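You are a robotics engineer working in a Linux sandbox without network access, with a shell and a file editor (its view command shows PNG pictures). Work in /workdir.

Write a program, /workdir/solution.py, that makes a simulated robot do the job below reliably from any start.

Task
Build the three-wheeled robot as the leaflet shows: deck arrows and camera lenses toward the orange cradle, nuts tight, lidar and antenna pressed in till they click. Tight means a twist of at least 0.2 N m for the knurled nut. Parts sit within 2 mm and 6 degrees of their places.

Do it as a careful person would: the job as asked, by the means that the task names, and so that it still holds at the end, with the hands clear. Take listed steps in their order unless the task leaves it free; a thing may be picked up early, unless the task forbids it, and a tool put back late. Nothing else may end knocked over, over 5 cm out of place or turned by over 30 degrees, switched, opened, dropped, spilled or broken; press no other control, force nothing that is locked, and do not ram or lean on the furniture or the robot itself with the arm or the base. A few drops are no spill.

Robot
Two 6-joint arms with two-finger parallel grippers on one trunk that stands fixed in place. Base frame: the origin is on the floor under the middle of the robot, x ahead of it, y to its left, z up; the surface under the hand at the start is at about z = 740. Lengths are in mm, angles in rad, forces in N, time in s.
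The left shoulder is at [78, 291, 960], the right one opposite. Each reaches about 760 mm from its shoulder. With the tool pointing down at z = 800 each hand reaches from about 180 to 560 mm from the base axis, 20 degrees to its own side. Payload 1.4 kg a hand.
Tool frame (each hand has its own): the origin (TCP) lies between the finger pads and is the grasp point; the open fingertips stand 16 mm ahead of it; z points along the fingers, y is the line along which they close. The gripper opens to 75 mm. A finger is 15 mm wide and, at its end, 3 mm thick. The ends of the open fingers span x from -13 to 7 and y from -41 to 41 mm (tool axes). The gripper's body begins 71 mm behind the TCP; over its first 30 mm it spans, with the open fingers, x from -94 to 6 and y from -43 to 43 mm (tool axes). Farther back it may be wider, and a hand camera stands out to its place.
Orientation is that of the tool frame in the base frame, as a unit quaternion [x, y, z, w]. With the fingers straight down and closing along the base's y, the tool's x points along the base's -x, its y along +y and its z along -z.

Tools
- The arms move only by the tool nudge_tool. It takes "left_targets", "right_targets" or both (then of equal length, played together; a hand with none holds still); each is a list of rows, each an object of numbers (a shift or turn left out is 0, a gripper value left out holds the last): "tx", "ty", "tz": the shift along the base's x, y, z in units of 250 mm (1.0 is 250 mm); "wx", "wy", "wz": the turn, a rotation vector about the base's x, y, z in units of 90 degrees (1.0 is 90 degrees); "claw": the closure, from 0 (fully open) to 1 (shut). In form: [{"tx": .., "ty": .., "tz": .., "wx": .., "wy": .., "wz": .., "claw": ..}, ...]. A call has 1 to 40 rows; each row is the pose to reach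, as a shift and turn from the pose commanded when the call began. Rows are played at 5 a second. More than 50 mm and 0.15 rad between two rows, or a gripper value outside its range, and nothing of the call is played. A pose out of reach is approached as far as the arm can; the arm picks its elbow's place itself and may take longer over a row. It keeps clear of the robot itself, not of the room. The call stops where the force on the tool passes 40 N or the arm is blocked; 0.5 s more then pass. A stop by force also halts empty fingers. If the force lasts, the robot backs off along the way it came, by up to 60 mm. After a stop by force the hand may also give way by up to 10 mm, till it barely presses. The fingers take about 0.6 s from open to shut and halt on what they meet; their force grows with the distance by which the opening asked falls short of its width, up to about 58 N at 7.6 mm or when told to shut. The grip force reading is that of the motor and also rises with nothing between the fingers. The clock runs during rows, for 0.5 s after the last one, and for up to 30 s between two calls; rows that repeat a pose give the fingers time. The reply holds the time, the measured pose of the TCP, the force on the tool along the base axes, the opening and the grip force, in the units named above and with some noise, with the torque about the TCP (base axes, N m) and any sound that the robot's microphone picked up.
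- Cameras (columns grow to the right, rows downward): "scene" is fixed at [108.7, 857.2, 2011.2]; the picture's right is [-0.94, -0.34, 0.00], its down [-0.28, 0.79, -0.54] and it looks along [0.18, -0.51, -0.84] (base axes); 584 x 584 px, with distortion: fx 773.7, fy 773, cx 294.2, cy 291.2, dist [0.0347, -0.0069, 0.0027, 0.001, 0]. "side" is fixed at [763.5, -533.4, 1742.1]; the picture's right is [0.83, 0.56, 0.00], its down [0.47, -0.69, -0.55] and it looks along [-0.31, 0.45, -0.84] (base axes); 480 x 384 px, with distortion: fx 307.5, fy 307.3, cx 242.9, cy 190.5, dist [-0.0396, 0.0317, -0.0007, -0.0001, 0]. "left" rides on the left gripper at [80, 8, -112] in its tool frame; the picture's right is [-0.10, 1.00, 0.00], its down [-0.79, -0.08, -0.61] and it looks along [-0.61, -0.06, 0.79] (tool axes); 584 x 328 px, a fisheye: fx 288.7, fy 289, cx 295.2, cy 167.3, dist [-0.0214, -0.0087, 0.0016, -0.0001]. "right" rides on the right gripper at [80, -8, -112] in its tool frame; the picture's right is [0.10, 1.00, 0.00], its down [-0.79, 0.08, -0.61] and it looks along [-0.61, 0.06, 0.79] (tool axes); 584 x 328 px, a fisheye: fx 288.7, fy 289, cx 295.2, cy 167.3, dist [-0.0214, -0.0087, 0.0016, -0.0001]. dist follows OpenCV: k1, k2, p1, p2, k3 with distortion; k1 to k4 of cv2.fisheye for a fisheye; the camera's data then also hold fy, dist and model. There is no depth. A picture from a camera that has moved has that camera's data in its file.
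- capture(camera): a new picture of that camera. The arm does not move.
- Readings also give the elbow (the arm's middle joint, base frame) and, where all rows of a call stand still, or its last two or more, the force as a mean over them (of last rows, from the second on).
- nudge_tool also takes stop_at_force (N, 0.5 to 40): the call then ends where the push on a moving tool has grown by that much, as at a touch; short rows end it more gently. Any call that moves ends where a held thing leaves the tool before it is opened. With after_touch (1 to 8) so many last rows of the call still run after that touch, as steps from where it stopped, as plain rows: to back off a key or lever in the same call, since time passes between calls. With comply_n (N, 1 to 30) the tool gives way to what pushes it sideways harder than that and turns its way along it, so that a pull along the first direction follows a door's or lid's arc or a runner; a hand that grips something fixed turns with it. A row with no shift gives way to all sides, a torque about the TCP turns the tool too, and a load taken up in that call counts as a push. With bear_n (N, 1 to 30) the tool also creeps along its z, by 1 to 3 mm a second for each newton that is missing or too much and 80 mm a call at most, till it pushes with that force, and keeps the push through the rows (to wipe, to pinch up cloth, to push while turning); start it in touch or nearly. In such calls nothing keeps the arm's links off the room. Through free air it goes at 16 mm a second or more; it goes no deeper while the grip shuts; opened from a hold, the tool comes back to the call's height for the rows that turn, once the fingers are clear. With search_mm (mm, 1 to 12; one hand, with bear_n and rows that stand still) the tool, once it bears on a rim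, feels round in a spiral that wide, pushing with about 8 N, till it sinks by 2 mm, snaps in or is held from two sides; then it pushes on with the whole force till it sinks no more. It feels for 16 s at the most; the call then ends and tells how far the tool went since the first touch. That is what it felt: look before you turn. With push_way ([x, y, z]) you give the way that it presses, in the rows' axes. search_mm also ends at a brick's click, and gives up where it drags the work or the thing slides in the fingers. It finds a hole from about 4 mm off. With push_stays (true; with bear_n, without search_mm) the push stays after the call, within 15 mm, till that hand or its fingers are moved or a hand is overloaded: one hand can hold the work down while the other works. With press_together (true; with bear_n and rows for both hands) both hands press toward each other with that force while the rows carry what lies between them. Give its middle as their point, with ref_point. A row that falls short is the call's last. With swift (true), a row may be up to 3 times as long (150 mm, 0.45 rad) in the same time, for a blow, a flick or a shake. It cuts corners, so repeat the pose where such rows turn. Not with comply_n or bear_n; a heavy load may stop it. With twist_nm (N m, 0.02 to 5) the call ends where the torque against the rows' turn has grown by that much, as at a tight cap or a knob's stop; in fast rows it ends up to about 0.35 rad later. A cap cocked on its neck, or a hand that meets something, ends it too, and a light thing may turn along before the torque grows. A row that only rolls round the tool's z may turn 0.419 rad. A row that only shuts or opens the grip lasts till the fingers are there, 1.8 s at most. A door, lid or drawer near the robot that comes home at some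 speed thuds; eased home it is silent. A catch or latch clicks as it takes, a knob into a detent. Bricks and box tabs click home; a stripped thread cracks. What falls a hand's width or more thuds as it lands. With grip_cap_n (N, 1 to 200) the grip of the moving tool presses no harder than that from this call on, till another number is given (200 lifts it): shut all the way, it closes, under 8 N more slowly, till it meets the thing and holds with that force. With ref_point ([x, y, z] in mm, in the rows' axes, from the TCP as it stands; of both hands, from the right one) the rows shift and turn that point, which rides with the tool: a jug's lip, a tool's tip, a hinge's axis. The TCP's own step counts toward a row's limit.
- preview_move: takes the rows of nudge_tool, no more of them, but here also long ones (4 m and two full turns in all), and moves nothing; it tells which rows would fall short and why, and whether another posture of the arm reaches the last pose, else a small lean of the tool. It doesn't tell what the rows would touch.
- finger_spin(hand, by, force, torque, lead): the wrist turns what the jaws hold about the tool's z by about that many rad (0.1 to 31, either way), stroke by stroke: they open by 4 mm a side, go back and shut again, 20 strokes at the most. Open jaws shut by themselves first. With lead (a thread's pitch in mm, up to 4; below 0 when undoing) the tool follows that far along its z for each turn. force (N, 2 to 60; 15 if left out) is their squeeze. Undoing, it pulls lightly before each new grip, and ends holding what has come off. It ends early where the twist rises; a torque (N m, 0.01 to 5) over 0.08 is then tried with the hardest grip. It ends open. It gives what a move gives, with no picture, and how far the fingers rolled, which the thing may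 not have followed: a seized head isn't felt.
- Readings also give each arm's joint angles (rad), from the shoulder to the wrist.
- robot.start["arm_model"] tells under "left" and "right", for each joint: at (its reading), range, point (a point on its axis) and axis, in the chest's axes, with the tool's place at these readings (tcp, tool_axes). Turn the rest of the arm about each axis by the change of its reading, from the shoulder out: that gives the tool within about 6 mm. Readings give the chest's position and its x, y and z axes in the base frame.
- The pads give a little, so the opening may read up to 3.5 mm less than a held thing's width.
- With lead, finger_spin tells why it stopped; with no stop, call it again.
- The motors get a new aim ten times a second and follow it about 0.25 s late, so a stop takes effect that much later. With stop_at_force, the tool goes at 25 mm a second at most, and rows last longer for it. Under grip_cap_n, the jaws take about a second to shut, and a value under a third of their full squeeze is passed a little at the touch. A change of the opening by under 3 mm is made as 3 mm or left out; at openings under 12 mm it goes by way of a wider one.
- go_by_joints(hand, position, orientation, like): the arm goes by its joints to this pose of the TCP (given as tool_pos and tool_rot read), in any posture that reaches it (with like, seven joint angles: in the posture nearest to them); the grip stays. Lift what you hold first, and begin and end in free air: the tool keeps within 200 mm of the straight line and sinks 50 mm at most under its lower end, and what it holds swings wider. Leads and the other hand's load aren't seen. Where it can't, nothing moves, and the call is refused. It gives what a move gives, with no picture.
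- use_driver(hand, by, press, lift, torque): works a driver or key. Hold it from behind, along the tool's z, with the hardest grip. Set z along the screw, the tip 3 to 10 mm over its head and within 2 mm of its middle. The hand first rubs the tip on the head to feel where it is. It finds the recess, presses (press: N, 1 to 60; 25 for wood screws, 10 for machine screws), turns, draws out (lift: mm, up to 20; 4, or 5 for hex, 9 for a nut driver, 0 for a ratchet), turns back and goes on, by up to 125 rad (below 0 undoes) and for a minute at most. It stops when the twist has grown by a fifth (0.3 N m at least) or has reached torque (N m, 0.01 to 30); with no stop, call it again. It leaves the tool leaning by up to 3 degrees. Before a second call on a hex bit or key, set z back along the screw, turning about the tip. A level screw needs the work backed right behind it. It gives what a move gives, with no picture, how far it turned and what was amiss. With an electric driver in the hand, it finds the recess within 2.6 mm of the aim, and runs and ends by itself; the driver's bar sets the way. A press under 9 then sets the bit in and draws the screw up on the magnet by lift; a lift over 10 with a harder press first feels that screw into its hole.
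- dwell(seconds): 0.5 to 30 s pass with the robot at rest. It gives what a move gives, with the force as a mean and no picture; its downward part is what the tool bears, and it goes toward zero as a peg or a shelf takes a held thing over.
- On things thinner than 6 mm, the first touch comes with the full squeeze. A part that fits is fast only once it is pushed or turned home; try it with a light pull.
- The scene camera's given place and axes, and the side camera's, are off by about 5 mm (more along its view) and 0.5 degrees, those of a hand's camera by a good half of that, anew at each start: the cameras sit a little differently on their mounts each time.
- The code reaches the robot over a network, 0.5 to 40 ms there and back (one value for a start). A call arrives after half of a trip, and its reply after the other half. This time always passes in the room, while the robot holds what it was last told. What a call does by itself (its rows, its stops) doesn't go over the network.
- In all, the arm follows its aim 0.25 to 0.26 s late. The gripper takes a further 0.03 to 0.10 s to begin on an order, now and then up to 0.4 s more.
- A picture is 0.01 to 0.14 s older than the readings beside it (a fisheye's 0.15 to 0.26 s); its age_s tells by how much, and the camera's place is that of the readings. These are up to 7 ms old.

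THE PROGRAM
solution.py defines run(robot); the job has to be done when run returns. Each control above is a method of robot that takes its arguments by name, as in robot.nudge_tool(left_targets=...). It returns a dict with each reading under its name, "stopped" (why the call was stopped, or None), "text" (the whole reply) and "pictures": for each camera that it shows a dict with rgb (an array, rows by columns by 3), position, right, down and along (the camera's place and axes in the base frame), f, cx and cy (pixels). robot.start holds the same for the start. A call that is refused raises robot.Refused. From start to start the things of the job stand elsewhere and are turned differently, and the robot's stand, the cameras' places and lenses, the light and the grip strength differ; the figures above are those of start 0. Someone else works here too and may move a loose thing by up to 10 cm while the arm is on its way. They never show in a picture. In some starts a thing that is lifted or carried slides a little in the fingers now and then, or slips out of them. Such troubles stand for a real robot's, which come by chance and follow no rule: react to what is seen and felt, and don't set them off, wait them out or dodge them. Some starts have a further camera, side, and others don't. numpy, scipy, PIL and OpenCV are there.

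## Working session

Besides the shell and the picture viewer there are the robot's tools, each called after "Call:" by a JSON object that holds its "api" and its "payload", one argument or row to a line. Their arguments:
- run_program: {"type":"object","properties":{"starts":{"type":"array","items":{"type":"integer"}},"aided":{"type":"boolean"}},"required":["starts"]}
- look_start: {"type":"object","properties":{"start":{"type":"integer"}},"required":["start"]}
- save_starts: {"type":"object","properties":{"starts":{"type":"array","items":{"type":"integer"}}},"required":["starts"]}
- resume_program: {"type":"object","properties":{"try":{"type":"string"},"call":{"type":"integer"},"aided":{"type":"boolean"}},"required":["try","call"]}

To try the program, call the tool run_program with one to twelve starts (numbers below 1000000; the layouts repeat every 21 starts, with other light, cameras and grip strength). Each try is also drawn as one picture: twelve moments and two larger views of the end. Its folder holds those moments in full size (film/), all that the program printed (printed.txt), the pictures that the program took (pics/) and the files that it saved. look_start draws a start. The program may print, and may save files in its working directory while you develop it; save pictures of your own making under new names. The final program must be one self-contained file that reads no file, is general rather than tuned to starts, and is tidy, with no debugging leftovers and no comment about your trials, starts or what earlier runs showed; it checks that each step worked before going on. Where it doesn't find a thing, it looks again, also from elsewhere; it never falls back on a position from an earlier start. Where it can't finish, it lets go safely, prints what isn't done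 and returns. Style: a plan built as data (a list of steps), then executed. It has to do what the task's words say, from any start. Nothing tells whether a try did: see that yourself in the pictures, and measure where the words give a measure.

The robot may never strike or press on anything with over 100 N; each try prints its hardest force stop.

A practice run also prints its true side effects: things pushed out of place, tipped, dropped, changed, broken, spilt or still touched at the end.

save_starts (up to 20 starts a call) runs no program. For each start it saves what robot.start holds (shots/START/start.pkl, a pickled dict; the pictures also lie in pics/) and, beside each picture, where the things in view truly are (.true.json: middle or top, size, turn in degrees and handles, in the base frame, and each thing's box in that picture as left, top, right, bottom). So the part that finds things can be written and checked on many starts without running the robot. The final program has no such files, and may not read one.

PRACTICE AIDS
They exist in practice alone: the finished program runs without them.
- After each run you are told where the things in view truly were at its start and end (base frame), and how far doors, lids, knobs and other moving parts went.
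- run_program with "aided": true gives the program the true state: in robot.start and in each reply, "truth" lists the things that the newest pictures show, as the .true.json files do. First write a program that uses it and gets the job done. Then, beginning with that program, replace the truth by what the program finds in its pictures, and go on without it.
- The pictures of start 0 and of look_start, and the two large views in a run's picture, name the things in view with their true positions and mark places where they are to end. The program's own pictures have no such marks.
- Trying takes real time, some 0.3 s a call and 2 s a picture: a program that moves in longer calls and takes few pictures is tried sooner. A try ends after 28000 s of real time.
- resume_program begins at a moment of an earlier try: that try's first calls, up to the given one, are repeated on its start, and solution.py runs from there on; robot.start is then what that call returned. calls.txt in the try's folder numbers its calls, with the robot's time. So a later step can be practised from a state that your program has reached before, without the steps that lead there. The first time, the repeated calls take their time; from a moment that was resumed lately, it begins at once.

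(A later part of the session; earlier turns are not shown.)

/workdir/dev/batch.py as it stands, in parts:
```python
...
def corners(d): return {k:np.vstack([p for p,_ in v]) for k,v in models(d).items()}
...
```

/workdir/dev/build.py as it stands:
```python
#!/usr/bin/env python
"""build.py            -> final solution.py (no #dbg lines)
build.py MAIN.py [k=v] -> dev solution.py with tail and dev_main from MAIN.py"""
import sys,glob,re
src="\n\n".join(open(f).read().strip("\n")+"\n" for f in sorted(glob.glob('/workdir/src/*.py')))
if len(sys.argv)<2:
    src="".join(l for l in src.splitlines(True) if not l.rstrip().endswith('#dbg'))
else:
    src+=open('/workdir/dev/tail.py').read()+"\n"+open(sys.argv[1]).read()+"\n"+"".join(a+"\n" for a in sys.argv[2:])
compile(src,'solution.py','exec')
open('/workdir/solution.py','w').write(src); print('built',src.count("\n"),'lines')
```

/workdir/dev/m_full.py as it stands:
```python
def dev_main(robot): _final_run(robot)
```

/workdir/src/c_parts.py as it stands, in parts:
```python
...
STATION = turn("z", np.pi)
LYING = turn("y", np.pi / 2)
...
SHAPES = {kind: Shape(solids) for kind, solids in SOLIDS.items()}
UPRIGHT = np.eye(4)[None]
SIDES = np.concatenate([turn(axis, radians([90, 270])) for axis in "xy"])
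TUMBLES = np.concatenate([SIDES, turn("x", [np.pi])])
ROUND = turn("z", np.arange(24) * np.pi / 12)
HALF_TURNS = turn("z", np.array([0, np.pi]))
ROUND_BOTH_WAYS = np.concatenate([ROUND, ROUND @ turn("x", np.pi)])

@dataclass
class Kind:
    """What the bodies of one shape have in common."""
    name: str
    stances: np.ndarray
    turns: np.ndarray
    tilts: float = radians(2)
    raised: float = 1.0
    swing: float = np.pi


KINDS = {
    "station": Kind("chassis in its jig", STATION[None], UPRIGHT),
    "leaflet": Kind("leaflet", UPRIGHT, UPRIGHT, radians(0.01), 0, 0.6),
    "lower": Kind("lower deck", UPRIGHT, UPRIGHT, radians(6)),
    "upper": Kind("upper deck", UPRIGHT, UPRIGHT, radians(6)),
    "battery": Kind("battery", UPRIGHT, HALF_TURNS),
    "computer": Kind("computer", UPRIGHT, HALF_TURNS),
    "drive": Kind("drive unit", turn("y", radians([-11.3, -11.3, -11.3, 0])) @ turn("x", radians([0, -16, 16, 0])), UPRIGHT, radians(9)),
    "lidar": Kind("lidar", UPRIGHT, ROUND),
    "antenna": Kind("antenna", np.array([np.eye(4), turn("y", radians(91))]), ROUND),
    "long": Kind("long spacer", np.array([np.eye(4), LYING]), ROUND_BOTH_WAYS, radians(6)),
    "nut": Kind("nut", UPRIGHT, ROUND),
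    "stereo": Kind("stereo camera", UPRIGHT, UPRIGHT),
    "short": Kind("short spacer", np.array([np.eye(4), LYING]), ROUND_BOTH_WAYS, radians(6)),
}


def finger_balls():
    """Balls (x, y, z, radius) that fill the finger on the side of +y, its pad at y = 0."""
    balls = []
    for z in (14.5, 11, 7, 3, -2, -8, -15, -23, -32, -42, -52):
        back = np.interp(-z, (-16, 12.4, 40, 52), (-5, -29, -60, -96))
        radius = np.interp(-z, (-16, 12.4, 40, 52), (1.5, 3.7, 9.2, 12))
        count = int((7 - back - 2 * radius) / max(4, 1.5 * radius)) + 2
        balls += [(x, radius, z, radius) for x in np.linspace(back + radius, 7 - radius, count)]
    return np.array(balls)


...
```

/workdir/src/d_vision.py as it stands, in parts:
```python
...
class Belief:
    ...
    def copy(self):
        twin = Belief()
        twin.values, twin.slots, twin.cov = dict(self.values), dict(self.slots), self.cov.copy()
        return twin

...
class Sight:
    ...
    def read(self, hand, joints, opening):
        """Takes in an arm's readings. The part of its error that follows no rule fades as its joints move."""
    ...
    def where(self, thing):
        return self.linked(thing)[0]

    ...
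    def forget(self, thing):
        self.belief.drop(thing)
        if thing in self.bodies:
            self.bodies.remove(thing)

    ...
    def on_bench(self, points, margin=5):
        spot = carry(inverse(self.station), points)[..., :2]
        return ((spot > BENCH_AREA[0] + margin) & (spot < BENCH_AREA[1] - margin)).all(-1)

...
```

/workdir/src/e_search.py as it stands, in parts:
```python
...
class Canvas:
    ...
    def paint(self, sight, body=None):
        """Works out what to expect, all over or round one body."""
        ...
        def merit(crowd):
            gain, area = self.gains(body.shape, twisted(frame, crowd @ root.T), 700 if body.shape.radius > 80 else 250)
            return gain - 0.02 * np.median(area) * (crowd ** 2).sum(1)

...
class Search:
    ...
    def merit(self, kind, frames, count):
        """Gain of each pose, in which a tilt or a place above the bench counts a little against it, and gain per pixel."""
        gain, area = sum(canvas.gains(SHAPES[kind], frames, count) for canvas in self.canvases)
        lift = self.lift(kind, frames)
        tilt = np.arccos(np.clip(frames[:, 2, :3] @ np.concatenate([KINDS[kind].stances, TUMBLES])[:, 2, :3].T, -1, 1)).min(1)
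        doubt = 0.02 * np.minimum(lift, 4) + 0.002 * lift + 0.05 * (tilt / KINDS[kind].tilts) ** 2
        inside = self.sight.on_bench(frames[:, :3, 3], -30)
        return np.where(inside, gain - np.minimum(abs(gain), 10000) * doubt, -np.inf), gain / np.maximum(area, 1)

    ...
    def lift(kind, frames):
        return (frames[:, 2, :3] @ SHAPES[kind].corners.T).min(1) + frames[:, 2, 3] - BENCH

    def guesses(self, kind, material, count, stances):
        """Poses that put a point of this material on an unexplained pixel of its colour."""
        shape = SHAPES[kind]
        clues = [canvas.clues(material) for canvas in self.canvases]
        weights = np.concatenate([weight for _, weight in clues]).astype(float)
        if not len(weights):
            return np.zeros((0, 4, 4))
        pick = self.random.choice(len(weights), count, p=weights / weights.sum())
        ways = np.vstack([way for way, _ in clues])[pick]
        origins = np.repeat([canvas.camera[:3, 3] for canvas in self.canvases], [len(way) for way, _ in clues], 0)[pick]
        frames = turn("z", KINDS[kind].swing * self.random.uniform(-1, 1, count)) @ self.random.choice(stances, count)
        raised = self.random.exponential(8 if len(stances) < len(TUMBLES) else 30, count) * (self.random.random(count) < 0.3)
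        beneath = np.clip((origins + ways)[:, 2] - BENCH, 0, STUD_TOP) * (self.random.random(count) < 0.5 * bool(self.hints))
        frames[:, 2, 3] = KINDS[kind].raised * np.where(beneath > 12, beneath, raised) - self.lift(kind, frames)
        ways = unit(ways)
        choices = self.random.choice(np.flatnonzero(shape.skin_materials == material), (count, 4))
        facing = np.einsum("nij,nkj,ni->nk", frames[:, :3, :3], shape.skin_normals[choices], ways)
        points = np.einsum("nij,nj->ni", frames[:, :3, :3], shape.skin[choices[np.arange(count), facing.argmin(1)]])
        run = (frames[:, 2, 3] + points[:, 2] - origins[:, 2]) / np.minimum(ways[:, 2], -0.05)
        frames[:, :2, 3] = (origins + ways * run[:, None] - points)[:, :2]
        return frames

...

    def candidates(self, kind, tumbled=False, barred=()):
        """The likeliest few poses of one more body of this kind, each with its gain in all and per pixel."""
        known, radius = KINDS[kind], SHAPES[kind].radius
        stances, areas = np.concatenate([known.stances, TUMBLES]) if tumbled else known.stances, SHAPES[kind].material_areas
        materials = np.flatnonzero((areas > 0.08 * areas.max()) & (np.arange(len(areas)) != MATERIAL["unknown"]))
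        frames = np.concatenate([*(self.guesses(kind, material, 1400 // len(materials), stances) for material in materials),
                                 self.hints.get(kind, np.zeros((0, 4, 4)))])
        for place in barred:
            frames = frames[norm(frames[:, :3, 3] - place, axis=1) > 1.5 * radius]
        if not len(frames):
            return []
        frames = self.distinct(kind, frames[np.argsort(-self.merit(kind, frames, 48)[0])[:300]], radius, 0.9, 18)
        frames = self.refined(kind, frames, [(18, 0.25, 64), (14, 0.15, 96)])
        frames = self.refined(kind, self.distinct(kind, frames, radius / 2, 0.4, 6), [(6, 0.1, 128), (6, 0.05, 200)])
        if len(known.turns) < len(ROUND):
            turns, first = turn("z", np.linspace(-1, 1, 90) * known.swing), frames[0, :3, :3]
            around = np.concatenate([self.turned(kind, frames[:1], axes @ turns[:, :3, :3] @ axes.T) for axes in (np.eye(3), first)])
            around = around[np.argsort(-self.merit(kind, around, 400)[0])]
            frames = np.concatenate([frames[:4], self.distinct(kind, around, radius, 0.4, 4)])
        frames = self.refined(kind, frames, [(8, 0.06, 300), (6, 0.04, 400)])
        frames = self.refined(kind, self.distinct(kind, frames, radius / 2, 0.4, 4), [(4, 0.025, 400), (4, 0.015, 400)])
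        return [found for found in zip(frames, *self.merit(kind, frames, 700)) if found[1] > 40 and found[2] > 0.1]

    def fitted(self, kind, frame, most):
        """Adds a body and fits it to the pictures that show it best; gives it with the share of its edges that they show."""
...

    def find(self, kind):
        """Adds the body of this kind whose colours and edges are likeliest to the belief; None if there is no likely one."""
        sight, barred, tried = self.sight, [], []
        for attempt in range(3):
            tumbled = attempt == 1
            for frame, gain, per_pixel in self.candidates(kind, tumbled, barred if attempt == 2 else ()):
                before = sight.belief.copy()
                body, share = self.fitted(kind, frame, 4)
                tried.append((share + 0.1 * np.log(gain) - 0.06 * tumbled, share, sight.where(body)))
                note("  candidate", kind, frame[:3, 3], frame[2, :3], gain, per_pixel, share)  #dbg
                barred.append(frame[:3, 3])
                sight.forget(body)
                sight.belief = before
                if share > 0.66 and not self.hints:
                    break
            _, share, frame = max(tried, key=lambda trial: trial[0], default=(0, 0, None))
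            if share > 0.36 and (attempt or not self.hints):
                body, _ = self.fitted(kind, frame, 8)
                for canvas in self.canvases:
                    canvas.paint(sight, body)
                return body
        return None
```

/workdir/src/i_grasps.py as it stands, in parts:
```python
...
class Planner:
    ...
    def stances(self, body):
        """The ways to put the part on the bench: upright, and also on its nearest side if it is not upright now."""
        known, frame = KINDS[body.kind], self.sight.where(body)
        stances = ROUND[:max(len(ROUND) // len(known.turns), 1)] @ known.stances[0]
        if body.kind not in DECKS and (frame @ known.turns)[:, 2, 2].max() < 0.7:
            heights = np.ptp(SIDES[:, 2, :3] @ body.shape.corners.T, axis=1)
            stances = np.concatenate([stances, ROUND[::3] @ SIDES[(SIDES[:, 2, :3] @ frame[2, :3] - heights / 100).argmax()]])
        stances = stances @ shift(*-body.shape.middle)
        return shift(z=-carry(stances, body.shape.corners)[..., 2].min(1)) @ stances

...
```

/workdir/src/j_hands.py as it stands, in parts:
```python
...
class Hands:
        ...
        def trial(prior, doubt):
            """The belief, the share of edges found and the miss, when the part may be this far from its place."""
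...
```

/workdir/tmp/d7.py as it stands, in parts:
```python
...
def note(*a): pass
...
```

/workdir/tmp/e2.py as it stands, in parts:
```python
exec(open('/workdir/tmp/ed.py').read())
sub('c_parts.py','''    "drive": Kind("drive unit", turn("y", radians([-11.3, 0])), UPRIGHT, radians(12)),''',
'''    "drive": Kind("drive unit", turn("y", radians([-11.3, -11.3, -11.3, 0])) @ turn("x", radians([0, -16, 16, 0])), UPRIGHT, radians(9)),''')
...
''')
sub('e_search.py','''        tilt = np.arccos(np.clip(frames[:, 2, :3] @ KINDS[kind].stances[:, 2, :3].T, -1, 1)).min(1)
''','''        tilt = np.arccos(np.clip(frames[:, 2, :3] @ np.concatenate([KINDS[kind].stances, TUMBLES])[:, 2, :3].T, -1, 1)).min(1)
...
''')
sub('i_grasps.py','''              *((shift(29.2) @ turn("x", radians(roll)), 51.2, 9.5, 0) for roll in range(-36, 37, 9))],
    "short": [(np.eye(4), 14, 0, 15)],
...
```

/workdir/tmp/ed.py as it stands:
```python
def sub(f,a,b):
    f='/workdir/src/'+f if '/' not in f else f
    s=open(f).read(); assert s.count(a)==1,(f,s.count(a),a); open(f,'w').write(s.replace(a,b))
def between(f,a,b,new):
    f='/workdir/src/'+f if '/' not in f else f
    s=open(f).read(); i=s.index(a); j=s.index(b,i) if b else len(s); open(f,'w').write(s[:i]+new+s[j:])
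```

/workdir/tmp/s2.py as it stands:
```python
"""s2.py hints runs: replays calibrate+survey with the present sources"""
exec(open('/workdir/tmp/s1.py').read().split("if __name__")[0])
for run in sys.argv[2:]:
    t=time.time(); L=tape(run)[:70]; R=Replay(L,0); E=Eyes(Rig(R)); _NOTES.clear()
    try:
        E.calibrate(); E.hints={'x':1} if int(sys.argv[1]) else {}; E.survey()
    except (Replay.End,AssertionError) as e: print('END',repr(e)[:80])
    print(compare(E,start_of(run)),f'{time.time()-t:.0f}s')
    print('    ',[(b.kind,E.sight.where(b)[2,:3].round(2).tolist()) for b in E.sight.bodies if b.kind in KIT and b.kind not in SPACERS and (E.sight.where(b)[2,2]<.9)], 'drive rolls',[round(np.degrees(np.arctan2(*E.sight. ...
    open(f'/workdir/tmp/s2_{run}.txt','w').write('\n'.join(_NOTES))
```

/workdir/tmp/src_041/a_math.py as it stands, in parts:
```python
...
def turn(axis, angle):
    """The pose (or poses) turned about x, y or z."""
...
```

```bash
cd /workdir; for r in 222 227 230; do grep "candidate computer" tmp/s2_041_$r.txt | sed 's/  */ /g' | cut -c1-130; echo; done; grep "candidate lower" tmp/s2_041_219.txt| sed 's/  */ /g'; grep "candidate drive" tmp/s2_041_229.txt| sed 's/  */ /g' | tail -16;  grep "candidate lidar\|candidate anten" tmp/s2_041_230.txt| sed 's/  */ /g' | tail -22
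```

```text
[0 97s] candidate computer [530.77 448.31 740.23] [-0.01 -0. 1. ] 30484.77 4.51 0.75
[0 97s] candidate computer [530.75 446.2 740.71] [-0.01 -0.02 1. ] 21353.11 3.08 0.33
[0 98s] candidate computer [530.54 447.93 740.41] [ 0.02 -0. 1. ] 30397.27 4.55 0.75
[0 98s] candidate computer [530. 448.89 762.28] [-0. -0.01 -1. ] 27935.70 4.37 0.83

[0 158s] candidate computer [353.04 536.22 740.79] [-0.01 0.02 1. ] 26900.95 4.50 0.78
[0 158s] candidate computer [353.19 535.08 740.81] [ 0. -0.03 1. ] 18031.23 2.87 0.09
[0 159s] candidate computer [352.88 536.63 740.08] [-0. -0. 1.] 27269.94 4.51 0.78
[0 159s] candidate computer [353.64 535.19 762.03] [ 0. 0. -1.] 23472.57 4.11 0.86

[0 262s] candidate computer [753.66 313.76 740.32] [ 0. -0.01 1. ] 15034.47 4.20 0.76
[0 262s] candidate computer [754.7 312.33 740.58] [0.01 0.02 1. ] 11152.85 2.95 0.29
[0 262s] candidate computer [751.4 309.44 740.76] [-0.02 0.01 1. ] 9895.41 2.68 0.19
[0 263s] candidate computer [753.78 312.93 740.3 ] [ 0.01 -0. 1. ] 14939.84 4.23 0.76
[0 263s] candidate computer [752.45 313.54 762.1 ] [ 0.01 -0. -1. ] 14346.71 4.17 0.85

[0 259s] candidate lower [592.43 268.02 750.37] [ 0.03 -0.01 1. ] 207785.35 3.92 0.77
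[0 259s] candidate lower [590.4 266.77 749.99] [-0.02 -0.05 1. ] 198434.89 3.77 0.25
[0 259s] candidate lower [593.31 268.56 749.22] [-0.02 -0.01 1. ] 199638.47 3.66 0.28
[0 259s] candidate lower [589.88 264.85 750.67] [0.01 0.07 1. ] 188651.78 3.68 0.16
[0 260s] candidate lower [592.09 266.48 756.27] [-0. 0.01 -1. ] 198788.41 3.98 0.84
[0 260s] candidate lower [588.18 265.45 753.76] [-0.01 0.05 1. ] 207251.73 3.95 0.77
[0 260s] candidate lower [592.23 266.86 748.42] [ 0.02 -0.05 1. ] 193828.99 3.68 0.17
[0 260s] candidate lower [590.34 266.3 754.89] [-0. 0.04 1. ] 197347.36 3.66 0.16
[0 213s] candidate drive [284.21 489.71 761.99] [0.17 0.17 0.97] 13786.92 1.41 0.70
[0 213s] candidate drive [278.86 343.1 764.76] [0.07 0.17 0.98] 8325.07 0.82 0.58
[0 213s] candidate drive [279.06 263.05 765.89] [0.06 0.98 0.2 ] 9143.11 0.96 0.45
[0 214s] candidate drive [283.26 483.51 764.51] [0.08 0.99 0.14] 8114.58 0.85 0.58
[0 215s] candidate drive [278.88 347.11 765.72] [0.08 0.11 0.99] 11539.59 1.12 0.58
[0 215s] candidate drive [277.65 264.15 766.69] [ 0.03 -0.28 0.96] 8319.30 0.84 0.58
[0 215s] candidate drive [ 196.08 -342.72 762.05] [0.2 0.35 0.92] 1525.86 0.20 0.08
[0 215s] candidate drive [272.65 367.58 762.74] [ 0.22 -0.36 0.91] 2020.51 0.19 0.08
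[0 216s] candidate drive [278.78 262.42 765.7 ] [0.06 0.09 0.99] 9953.41 0.97 0.56
[0 216s] candidate drive [278.09 348.91 769.62] [-0.07 1. -0.05] 9635.58 0.94 0.43
[0 216s] candidate drive [278.9 350. 763.67] [ 0.17 -0.29 0.94] 8200.20 0.78 0.59
[0 217s] candidate drive [278.65 261.29 765.83] [0.04 0.11 0.99] 9577.08 0.93 0.57
[0 217s] candidate drive [ 179.61 -343.53 766.06] [ 0.28 -0.4 0.87] 1571.14 0.40 0.00
[0 218s] candidate drive [278.34 264.65 769.83] [-0.02 0.02 -1. ] 11083.60 1.10 0.64
[0 218s] candidate drive [278.27 264.05 767.77] [-0.02 -0.99 -0.1 ] 9902.75 0.98 0.46
[0 218s] candidate drive [278.95 263.86 767.88] [-0.03 -0.25 0.97] 8316.56 0.88 0.57
[0 280s] candidate lidar [ 562.97 -416.55 740.22] [-0.01 -0.02 1. ] 15189.31 2.04 0.18
[0 281s] candidate lidar [ 960.42 -172.37 740.21] [-0.01 -0.02 1. ] 146.45 0.45 0.00
[0 281s] candidate lidar [ 962.27 -149.45 740.07] [ 0.01 -0. 1. ] 93.63 0.51 0.00
[0 281s] candidate lidar [ 563.09 -416.71 740.15] [0.01 0.01 1. ] 15792.93 2.09 0.09
[0 281s] candidate lidar [ 563.93 -414.22 783.61] [ 0.01 -0.01 -1. ] 14948.89 2.04 0.26
[0 281s] candidate lidar [ 581.64 -422.77 764.7 ] [ 0.01 -1. 0. ] 12225.37 1.77 0.13
[0 282s] candidate lidar [ 541.72 -402. 764.69] [1. 0. 0.] 12710.42 1.81 0.14
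[0 282s] candidate lidar [ 565.97 -404.38 740.36] [-0.03 -0.02 1. ] 8860.77 1.26 0.25
[0 282s] candidate lidar [ 951.86 -186.53 745.54] [0.03 0.01 1. ] 86.96 0.35 0.00
[0 285s] candidate antenna [ 664.06 -360.63 748.02] [-0. 0.01 1. ] 3708.36 3.08 0.86
[0 285s] candidate antenna [ 555.22 -442.53 746.26] [-1. -0. 0.] 2956.61 1.21 0.00
[0 285s] candidate antenna [ 545.7 -389.89 746.34] [-1. 0. -0.] 2516.22 1.13 0.00
[0 285s] candidate antenna [ 575.1 -378.9 746.36] [-1. 0.01 -0. ] 2279.49 0.98 0.00
[0 286s] candidate antenna [ 664.87 -359.81 748.01] [-0. -0. 1.] 3821.64 3.16 0.90
[0 286s] candidate antenna [ 556.49 -441.85 746.26] [ 0.01 -1. 0.01] 3012.20 1.24 0.00
[0 286s] candidate antenna [ 552.47 -382.16 754.28] [-1. 0. 0.] 2607.10 1.21 0.00
[0 286s] candidate antenna [ 664.02 -361.67 832.32] [ 0. -0. -1.] 1922.28 1.64 0.48
```

```bash
cd /workdir; cat > tmp/e3.py <<'E'
exec(open('/workdir/tmp/ed.py').read())
between('e_search.py','''    def find(self, kind):''',None,'''    def find(self, kind):
        """Adds the body of this kind whose colours and edges are likeliest to the belief; None if there is no likely one.

        A part that is being handled may have tumbled, which is believed only if that also suits the colours better.
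        """
        sight, tried, handled = self.sight, [], kind in self.hints
        for attempt in range(3):
            least = max((gain for share, gain, _ in tried if share > 0.36), default=0)
            for frame, gain in self.candidates(kind, attempt == 1, [frame[:3, 3] for *_, frame in tried if attempt == 2], least):
                before = sight.belief.copy()
                body, share = self.fitted(kind, frame, 4)
                tried.append((share, gain, sight.where(body)))
                note("  candidate", kind, frame[:3, 3], frame[2, :3], gain, share)  #dbg
                sight.forget(body)
                sight.belief = before
                if share > 0.66 and not handled:
                    break
            share, _, frame = max(tried, key=lambda trial: trial[0] + 0.1 * np.log(trial[1]), default=(0, 0, None))
            if share > 0.36 and (attempt or not handled):
                body, _ = self.fitted(kind, frame, 8)
                for canvas in self.canvases:
                    canvas.paint(sight, body)
                return body
        return None
''')
sub('e_search.py','''    def candidates(self, kind, tumbled=False, barred=()):
        """The likeliest few poses of one more body of this kind, each with its gain in all and per pixel."""
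        known, radius = KINDS[kind], SHAPES[kind].radius
        stances, areas = np.concatenate([known.stances, TUMBLES]) if tumbled else known.stances, SHAPES[kind].material_areas
''','''    def candidates(self, kind, tumbled, barred=(), least=0):
        """The likeliest few poses of one more body of this kind away from the barred places, with gains over the least."""
        known, radius, areas = KINDS[kind], SHAPES[kind].radius, SHAPES[kind].material_areas
        stances = np.array([*known.stances, *known.tumbles]) if tumbled else known.stances
''')
sub('e_search.py','''        return [found for found in zip(frames, *self.merit(kind, frames, 700)) if found[1] > 40 and found[2] > 0.1]''',
'''        return [(frame, gain) for frame, gain, per_pixel in zip(frames, *self.merit(kind, frames, 700))
                if gain > least + 40 and per_pixel > 0.1]''')
sub('e_search.py','''        tilt = np.arccos(np.clip(frames[:, 2, :3] @ np.concatenate([KINDS[kind].stances, TUMBLES])[:, 2, :3].T, -1, 1)).min(1)
        doubt = 0.02 * np.minimum(lift, 4) + 0.002 * lift + 0.05 * (tilt / KINDS[kind].tilts) ** 2
''','''        tilt = np.arccos(np.clip(frames[:, 2, :3] @ np.array([*known.stances, *known.tumbles])[:, 2, :3].T, -1, 1)).min(1)
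        doubt = 0.02 * np.minimum(lift, 4) + 0.002 * lift + 0.05 * (tilt / known.tilts) ** 2
''')
sub('e_search.py','''        lift = self.lift(kind, frames)
        tilt =''','''        known, lift = KINDS[kind], self.lift(kind, frames)
        tilt =''')
sub('e_search.py','''8 if len(stances) < len(TUMBLES) else 30''','''30 if kind in self.hints else 8''')
sub('e_search.py','''(self.random.random(count) < 0.5 * bool(self.hints))''','''(self.random.random(count) < 0.5 * (kind in self.hints))''')
between('c_parts.py','''SIDES = np.concatenate''','''ROUND = ''','''SIDES = (*turn("x", radians([90, 270])), *turn("y", radians([90, 270])))
TUMBLES = (*SIDES, turn("x", np.pi))
''')
between('c_parts.py','''@dataclass
class Kind:''','''def finger_balls''','''@dataclass
class Kind:
    """What the bodies of one shape have in common: how they stand, the turns that don't matter, how they may fall."""
    name: str
    stances: np.ndarray
    turns: np.ndarray
    tumbles: tuple = ()
    tilts: float = radians(2)
    raised: float = 1.0
    swing: float = np.pi


KINDS = {
    "station": Kind("chassis in its jig", STATION[None], UPRIGHT),
    "leaflet": Kind("leaflet", UPRIGHT, UPRIGHT, tilts=radians(0.01), raised=0, swing=0.6),
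    "lower": Kind("lower deck", UPRIGHT, UPRIGHT, tilts=radians(6)),
    "upper": Kind("upper deck", UPRIGHT, UPRIGHT, tilts=radians(6)),
    "battery": Kind("battery", UPRIGHT, HALF_TURNS, TUMBLES),
    "computer": Kind("computer", UPRIGHT, HALF_TURNS, TUMBLES),
    "drive": Kind("drive unit", turn("y", radians([-11.3, -11.3, -11.3, 0])) @ turn("x", radians([0, -16, 16, 0])),
                  UPRIGHT, tuple(turn("y", radians(-11.3)) @ SIDES[:2]), radians(9)),
    "lidar": Kind("lidar", UPRIGHT, ROUND, TUMBLES[::2], radians(6)),
    "antenna": Kind("antenna", np.array([np.eye(4), turn("y", radians(91))]), ROUND),
    "long": Kind("long spacer", np.array([np.eye(4), LYING]), ROUND_BOTH_WAYS, tilts=radians(6)),
    "nut": Kind("nut", UPRIGHT, ROUND, TUMBLES[::2]),
    "stereo": Kind("stereo camera", UPRIGHT, UPRIGHT, TUMBLES),
    "short": Kind("short spacer", np.array([np.eye(4), LYING]), ROUND_BOTH_WAYS, tilts=radians(6)),
}


''')
sub('i_grasps.py','''            heights = np.ptp(SIDES[:, 2, :3] @ body.shape.corners.T, axis=1)
            stances = np.concatenate([stances, ROUND[::3] @ SIDES[(SIDES[:, 2, :3] @ frame[2, :3] - heights / 100).argmax()]])
''','''            side = max(SIDES, key=lambda side: side[2, :3] @ frame[2, :3] - np.ptp(body.shape.corners @ side[2, :3]) / 100)
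            stances = np.concatenate([stances, ROUND[::3] @ side])
''')
E
python tmp/e3.py; grep -n "candidates(" src/*.py; sed -i "s/E.hints={'x':1} if int(sys.argv\[1\])/E.hints={k:np.zeros((0,4,4)) for k in KIT} if int(sys.argv[1])/" tmp/s2.py; (python tmp/s2.py 1 041_211 041_214 041_217 041_218 041_219 > tmp/pa.txt 2>&1 & python tmp/s2.py 1 041_220 041_222 041_227 041_229 041_230 > tmp/pb.txt 2>&1; wait); cat tmp/pa.txt tmp/pb.txt
```

```text
src/e_search.py:167:    def candidates(self, kind, tumbled, barred=(), least=0):
src/e_search.py:209:            for frame, gain in self.candidates(kind, attempt == 1, [frame[:3, 3] for *_, frame in tried if attempt == 2], least):
src/j_hands.py:474:    def candidates(self, step):
src/j_hands.py:486:        bodies = self.candidates(step)
211 med [ 9.2  1.2 -0.7] lid@[770, -401, 739]1 ant@[624, -359, 754]1 nut@[541, -456, 738]2 54s
     [] drive rolls [0, 1, -1]
214 med [ 2.7 -3.1 -0.4] drive[0, 1, -1]/16 drive[1, 0, 0]/16 lid@[310, -577, 740]1 ant@[567, -464, 754]0 nut@[748, -381, 739]2 57s
     [] drive rolls [-16, -2, 10]
217 med [ 0.8 -2.4 -0.3] long[-1, -1, 0]/8 lid@[324, -482, 740]1 ant@[615, -513, 753]0 nut@[651, -225, 740]1 60s
     [] drive rolls [-1, 1, 0]
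218 med [-3.5  2.1 -0.1] drive[-5, 0, 0]/16 lid@[316, -461, 740]1 ant@[563, -357, 754]0 nut@[611, -75, 739]2 49s
     [] drive rolls [-16, 8, 1]
219 med [ 3.3 -2.1 -0. ] drive[0, 0, 1]/19 drive[0, 1, 0]/16 lid@[647, -464, 739]1 ant@[666, -363, 753]1 nut@[428, -452, 739]2 48s
     [] drive rolls [16, 0, 19]
220 med [ 7.8  0.3 -1.2] lid@[335, -112, 740]16 ant@[623, -310, 752]0 nut@[660, -378, 738]2 55s
     [] drive rolls [-1, 1, 1]
222 med [ 5.5  1.2 -0.7] lid@[355, -430, 738]0 ant@[471, -358, 753]0 nut@[585, -340, 738]3 63s
     [] drive rolls [-1, -1, -2]
227 med [ 2.7 -1.3 -0.7] lid@[340, -402, 740]1 ant@[516, -312, 754]0 nut@[535, -441, 739]2 51s
     [] drive rolls [0, -1, 0]
229 med [-6.4 -5.1 -0.6] drive[0, 0, -1]/11 stereo[305, 600, 2]/98 lid@[231, -352, 743]26 ant@[508, -316, 753]0 nut@[317, -455, 739]2 55s
     [('lidar', [-0.17, -0.4, 0.9]), ('stereo', [1.0, 0.02, -0.03])] drive rolls [11, 0, 0]
230 med [-0.9 -0.4 -1. ] drive[-1, 2, 2]/21 drive[0, 1, 1]/17 lid@[566, -405, 742]26 ant@[664, -361, 752]0 nut@[380, -21, 740]0 53s
     [] drive rolls [17, -1, 21]
```

```bash
cd /workdir; grep "candidate stereo" tmp/s2_041_229.txt | sed 's/  */ /g' | cut -c1-130;  grep "candidate stereo" runs/041_start229/notes.txt | sed 's/  */ /g' | cut -c1-130; for r in 220 229 230; do grep "candidate lidar" tmp/s2_041_$r.txt | sed 's/  */ /g' | cut -c1-130; echo; done
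```

```text
[0 216s] candidate stereo [151.12 -26.58 863.56] [0. 0. 1.] 5508.14 0.00
[0 216s] candidate stereo [150.99 -30.41 864.73] [-0.01 -0.01 1. ] 4823.22 0.00
[0 217s] candidate stereo [150.77 -75.27 866.19] [ 0.02 -0.01 1. ] 4428.77 0.00
[0 217s] candidate stereo [151.5 108.26 860.88] [0. 0.02 1. ] 4944.03 0.00
[0 218s] candidate stereo [856.06 183. 751.75] [ 1. 0. -0.01] 1428.41 0.47
[0 218s] candidate stereo [829.51 173.34 751.45] [1. 0. 0.] 1351.53 0.00
[60 216s] candidate stereo [ 575.79 -416.83 740.25] 3389.95 0.84 0.73
[0 45s] candidate lidar [ 328.65 -114.35 740.57] [-0.05 0.04 1. ] 13012.04 0.69
[0 45s] candidate lidar [ 313.77 -106.7 740.5 ] [0. 0.05 1. ] 6849.14 0.23
[0 45s] candidate lidar [971.15 68.42 740.32] [-0.01 -0.03 1. ] 1910.02 0.00
[0 45s] candidate lidar [969.23 48.28 740.18] [-0.02 0.01 1. ] 1855.37 0.00

[0 215s] candidate lidar [ 233.27 -358.22 740.73] [-0.05 -0.07 1. ] 13960.70 0.70
[0 215s] candidate lidar [ 228.81 -321.04 770.4 ] [ 0.14 -0.06 0.99] 1800.39 0.20
[0 215s] candidate lidar [843.58 200.87 740.57] [-0.02 -0.06 1. ] 1581.37 0.00
[0 215s] candidate lidar [843.86 181.67 740.56] [0.06 0.01 1. ] 1537.31 0.00
[0 215s] candidate lidar [ 236.79 -381.38 765.32] [-0.02 1. -0.03] 14305.96 0.45

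[0 269s] candidate lidar [ 563.22 -416.32 740.79] [-0.04 0.07 1. ] 16131.55 0.43
[0 269s] candidate lidar [ 545.3 -442.12 821.41] [-0.1 0.15 0.98] 415.86 0.00
```

```bash
cd /workdir; cat > tmp/e4.py <<'E'
exec(open('/workdir/tmp/ed.py').read())
sub('e_search.py','''        inside = self.sight.on_bench(frames[:, :3, 3], -30)
''','''        inside = self.sight.on_bench(frames[:, :3, 3], -30) & ((frames[:, 0, 3] > 180) | (abs(frames[:, 1, 3]) > 450))
''')
sub('e_search.py','''                tried.append((share, gain, sight.where(body)))
''','''                tried.append((share * (share > 0.55 or attempt != 1), gain, sight.where(body)))
''')
sub('c_parts.py','''Kind("lidar", UPRIGHT, ROUND, TUMBLES[::2], radians(6))''','''Kind("lidar", turn("y", radians([0, 27])), ROUND, TUMBLES[::2], radians(5))''')
E
python tmp/e4.py; (python tmp/s2.py 1 041_229 041_230 041_220 > tmp/pa.txt 2>&1 & python tmp/s2.py 0 041_220 041_229 041_230 041_219 > tmp/pb.txt 2>&1; wait); cat tmp/pa.txt tmp/pb.txt;  for r in 220 229 230; do grep "candidate lidar" tmp/s2_041_$r.txt | sed 's/  */ /g' | cut -c1-130; echo; done
```

```text
229 med [-6.3 -5.2 -0.8] drive[0, 0, 0]/11 lid@[232, -352, 743]26 ant@[508, -316, 754]0 nut@[317, -455, 739]2 45s
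     [('lidar', [-0.43, 0.04, 0.9])] drive rolls [11, 0, 0]
230 med [-0.9 -0.1 -0.9] drive[-1, 2, 2]/21 drive[0, 1, 1]/17 lid@[565, -404, 742]26 ant@[664, -361, 752]0 nut@[380, -20, 740]0 46s
     [('lidar', [-0.44, 0.04, 0.9])] drive rolls [17, -1, 21]
220 med [ 7.8  0.3 -1.2] lid@[335, -112, 741]16 ant@[623, -310, 752]0 nut@[660, -378, 738]2 51s
     [] drive rolls [-1, 1, 1]
220 med [ 7.6  0.4 -1.2] lid@[335, -112, 740]16 ant@[622, -310, 752]0 nut@[659, -378, 738]2 32s
     [] drive rolls [-1, 1, 1]
229 med [-6.3 -5.3 -0.6] drive[0, 0, 0]/11 lid@[232, -353, 743]26 ant@[509, -316, 754]0 nut@[317, -455, 739]2 28s
     [('lidar', [-0.26, -0.35, 0.9])] drive rolls [11, 0, -1]
230 med [-1.1 -0.4 -1. ] drive[-1, 2, 2]/21 drive[0, 1, 1]/17 lid@[565, -404, 742]26 ant@[664, -361, 752]0 nut@[380, -21, 740]0 31s
     [('lidar', [-0.39, -0.2, 0.9])] drive rolls [17, -1, 21]
219 med [ 3.9 -2.5  0.1] drive[0, 0, 0]/20 drive[0, 1, 0]/16 lid@[647, -464, 739]1 ant@[667, -363, 753]1 nut@[428, -453, 739]2 32s
     [] drive rolls [20, 16, -1]
[0 132s] candidate lidar [ 327.68 -112.84 740.72] [0.03 0.07 1. ] 12698.31 0.69
[0 132s] candidate lidar [ 313.79 -107.68 744.09] [-0.44 0.09 0.89] 8975.57 0.28
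[0 132s] candidate lidar [968.67 35.75 744.62] [-0.48 -0.01 0.88] 2395.57 0.00
[0 132s] candidate lidar [975.95 50.19 744.42] [-0.47 -0. 0.88] 2406.58 0.00
[0 132s] candidate lidar [ 336.93 -115.33 743.46] [-0.38 -0.01 0.93] 13438.64 0.42

[0 57s] candidate lidar [ 233.07 -359.75 740.45] [ 0.02 -0.05 1. ] 13882.31 0.56
[0 57s] candidate lidar [ 242.41 -350.87 744.22] [-0.46 -0. 0.89] 14294.65 0.69

[0 87s] candidate lidar [ 566.82 -406.42 744.25] [-0.47 0.05 0.88] 17067.42 0.52
[0 87s] candidate lidar [ 563. -416.94 740.36] [-0.01 -0.04 1. ] 15738.57 0.34
[0 87s] candidate lidar [ 549.9 -418.72 744.1 ] [-0.44 0.03 0.9 ] 14336.25 0.09
[0 87s] candidate lidar [ 976.68 -158.76 745.82] [-0.52 0.01 0.85] 529.65 0.00
```

```bash
cd /workdir; rm -rf tmp/drv; rm -rf tmp/src_042; cp -r src tmp/src_042; python dev/build.py dev/m_full.py TIME_CAP=9000 MAX_MISHAPS=5
```

```text
built 2754 lines
```

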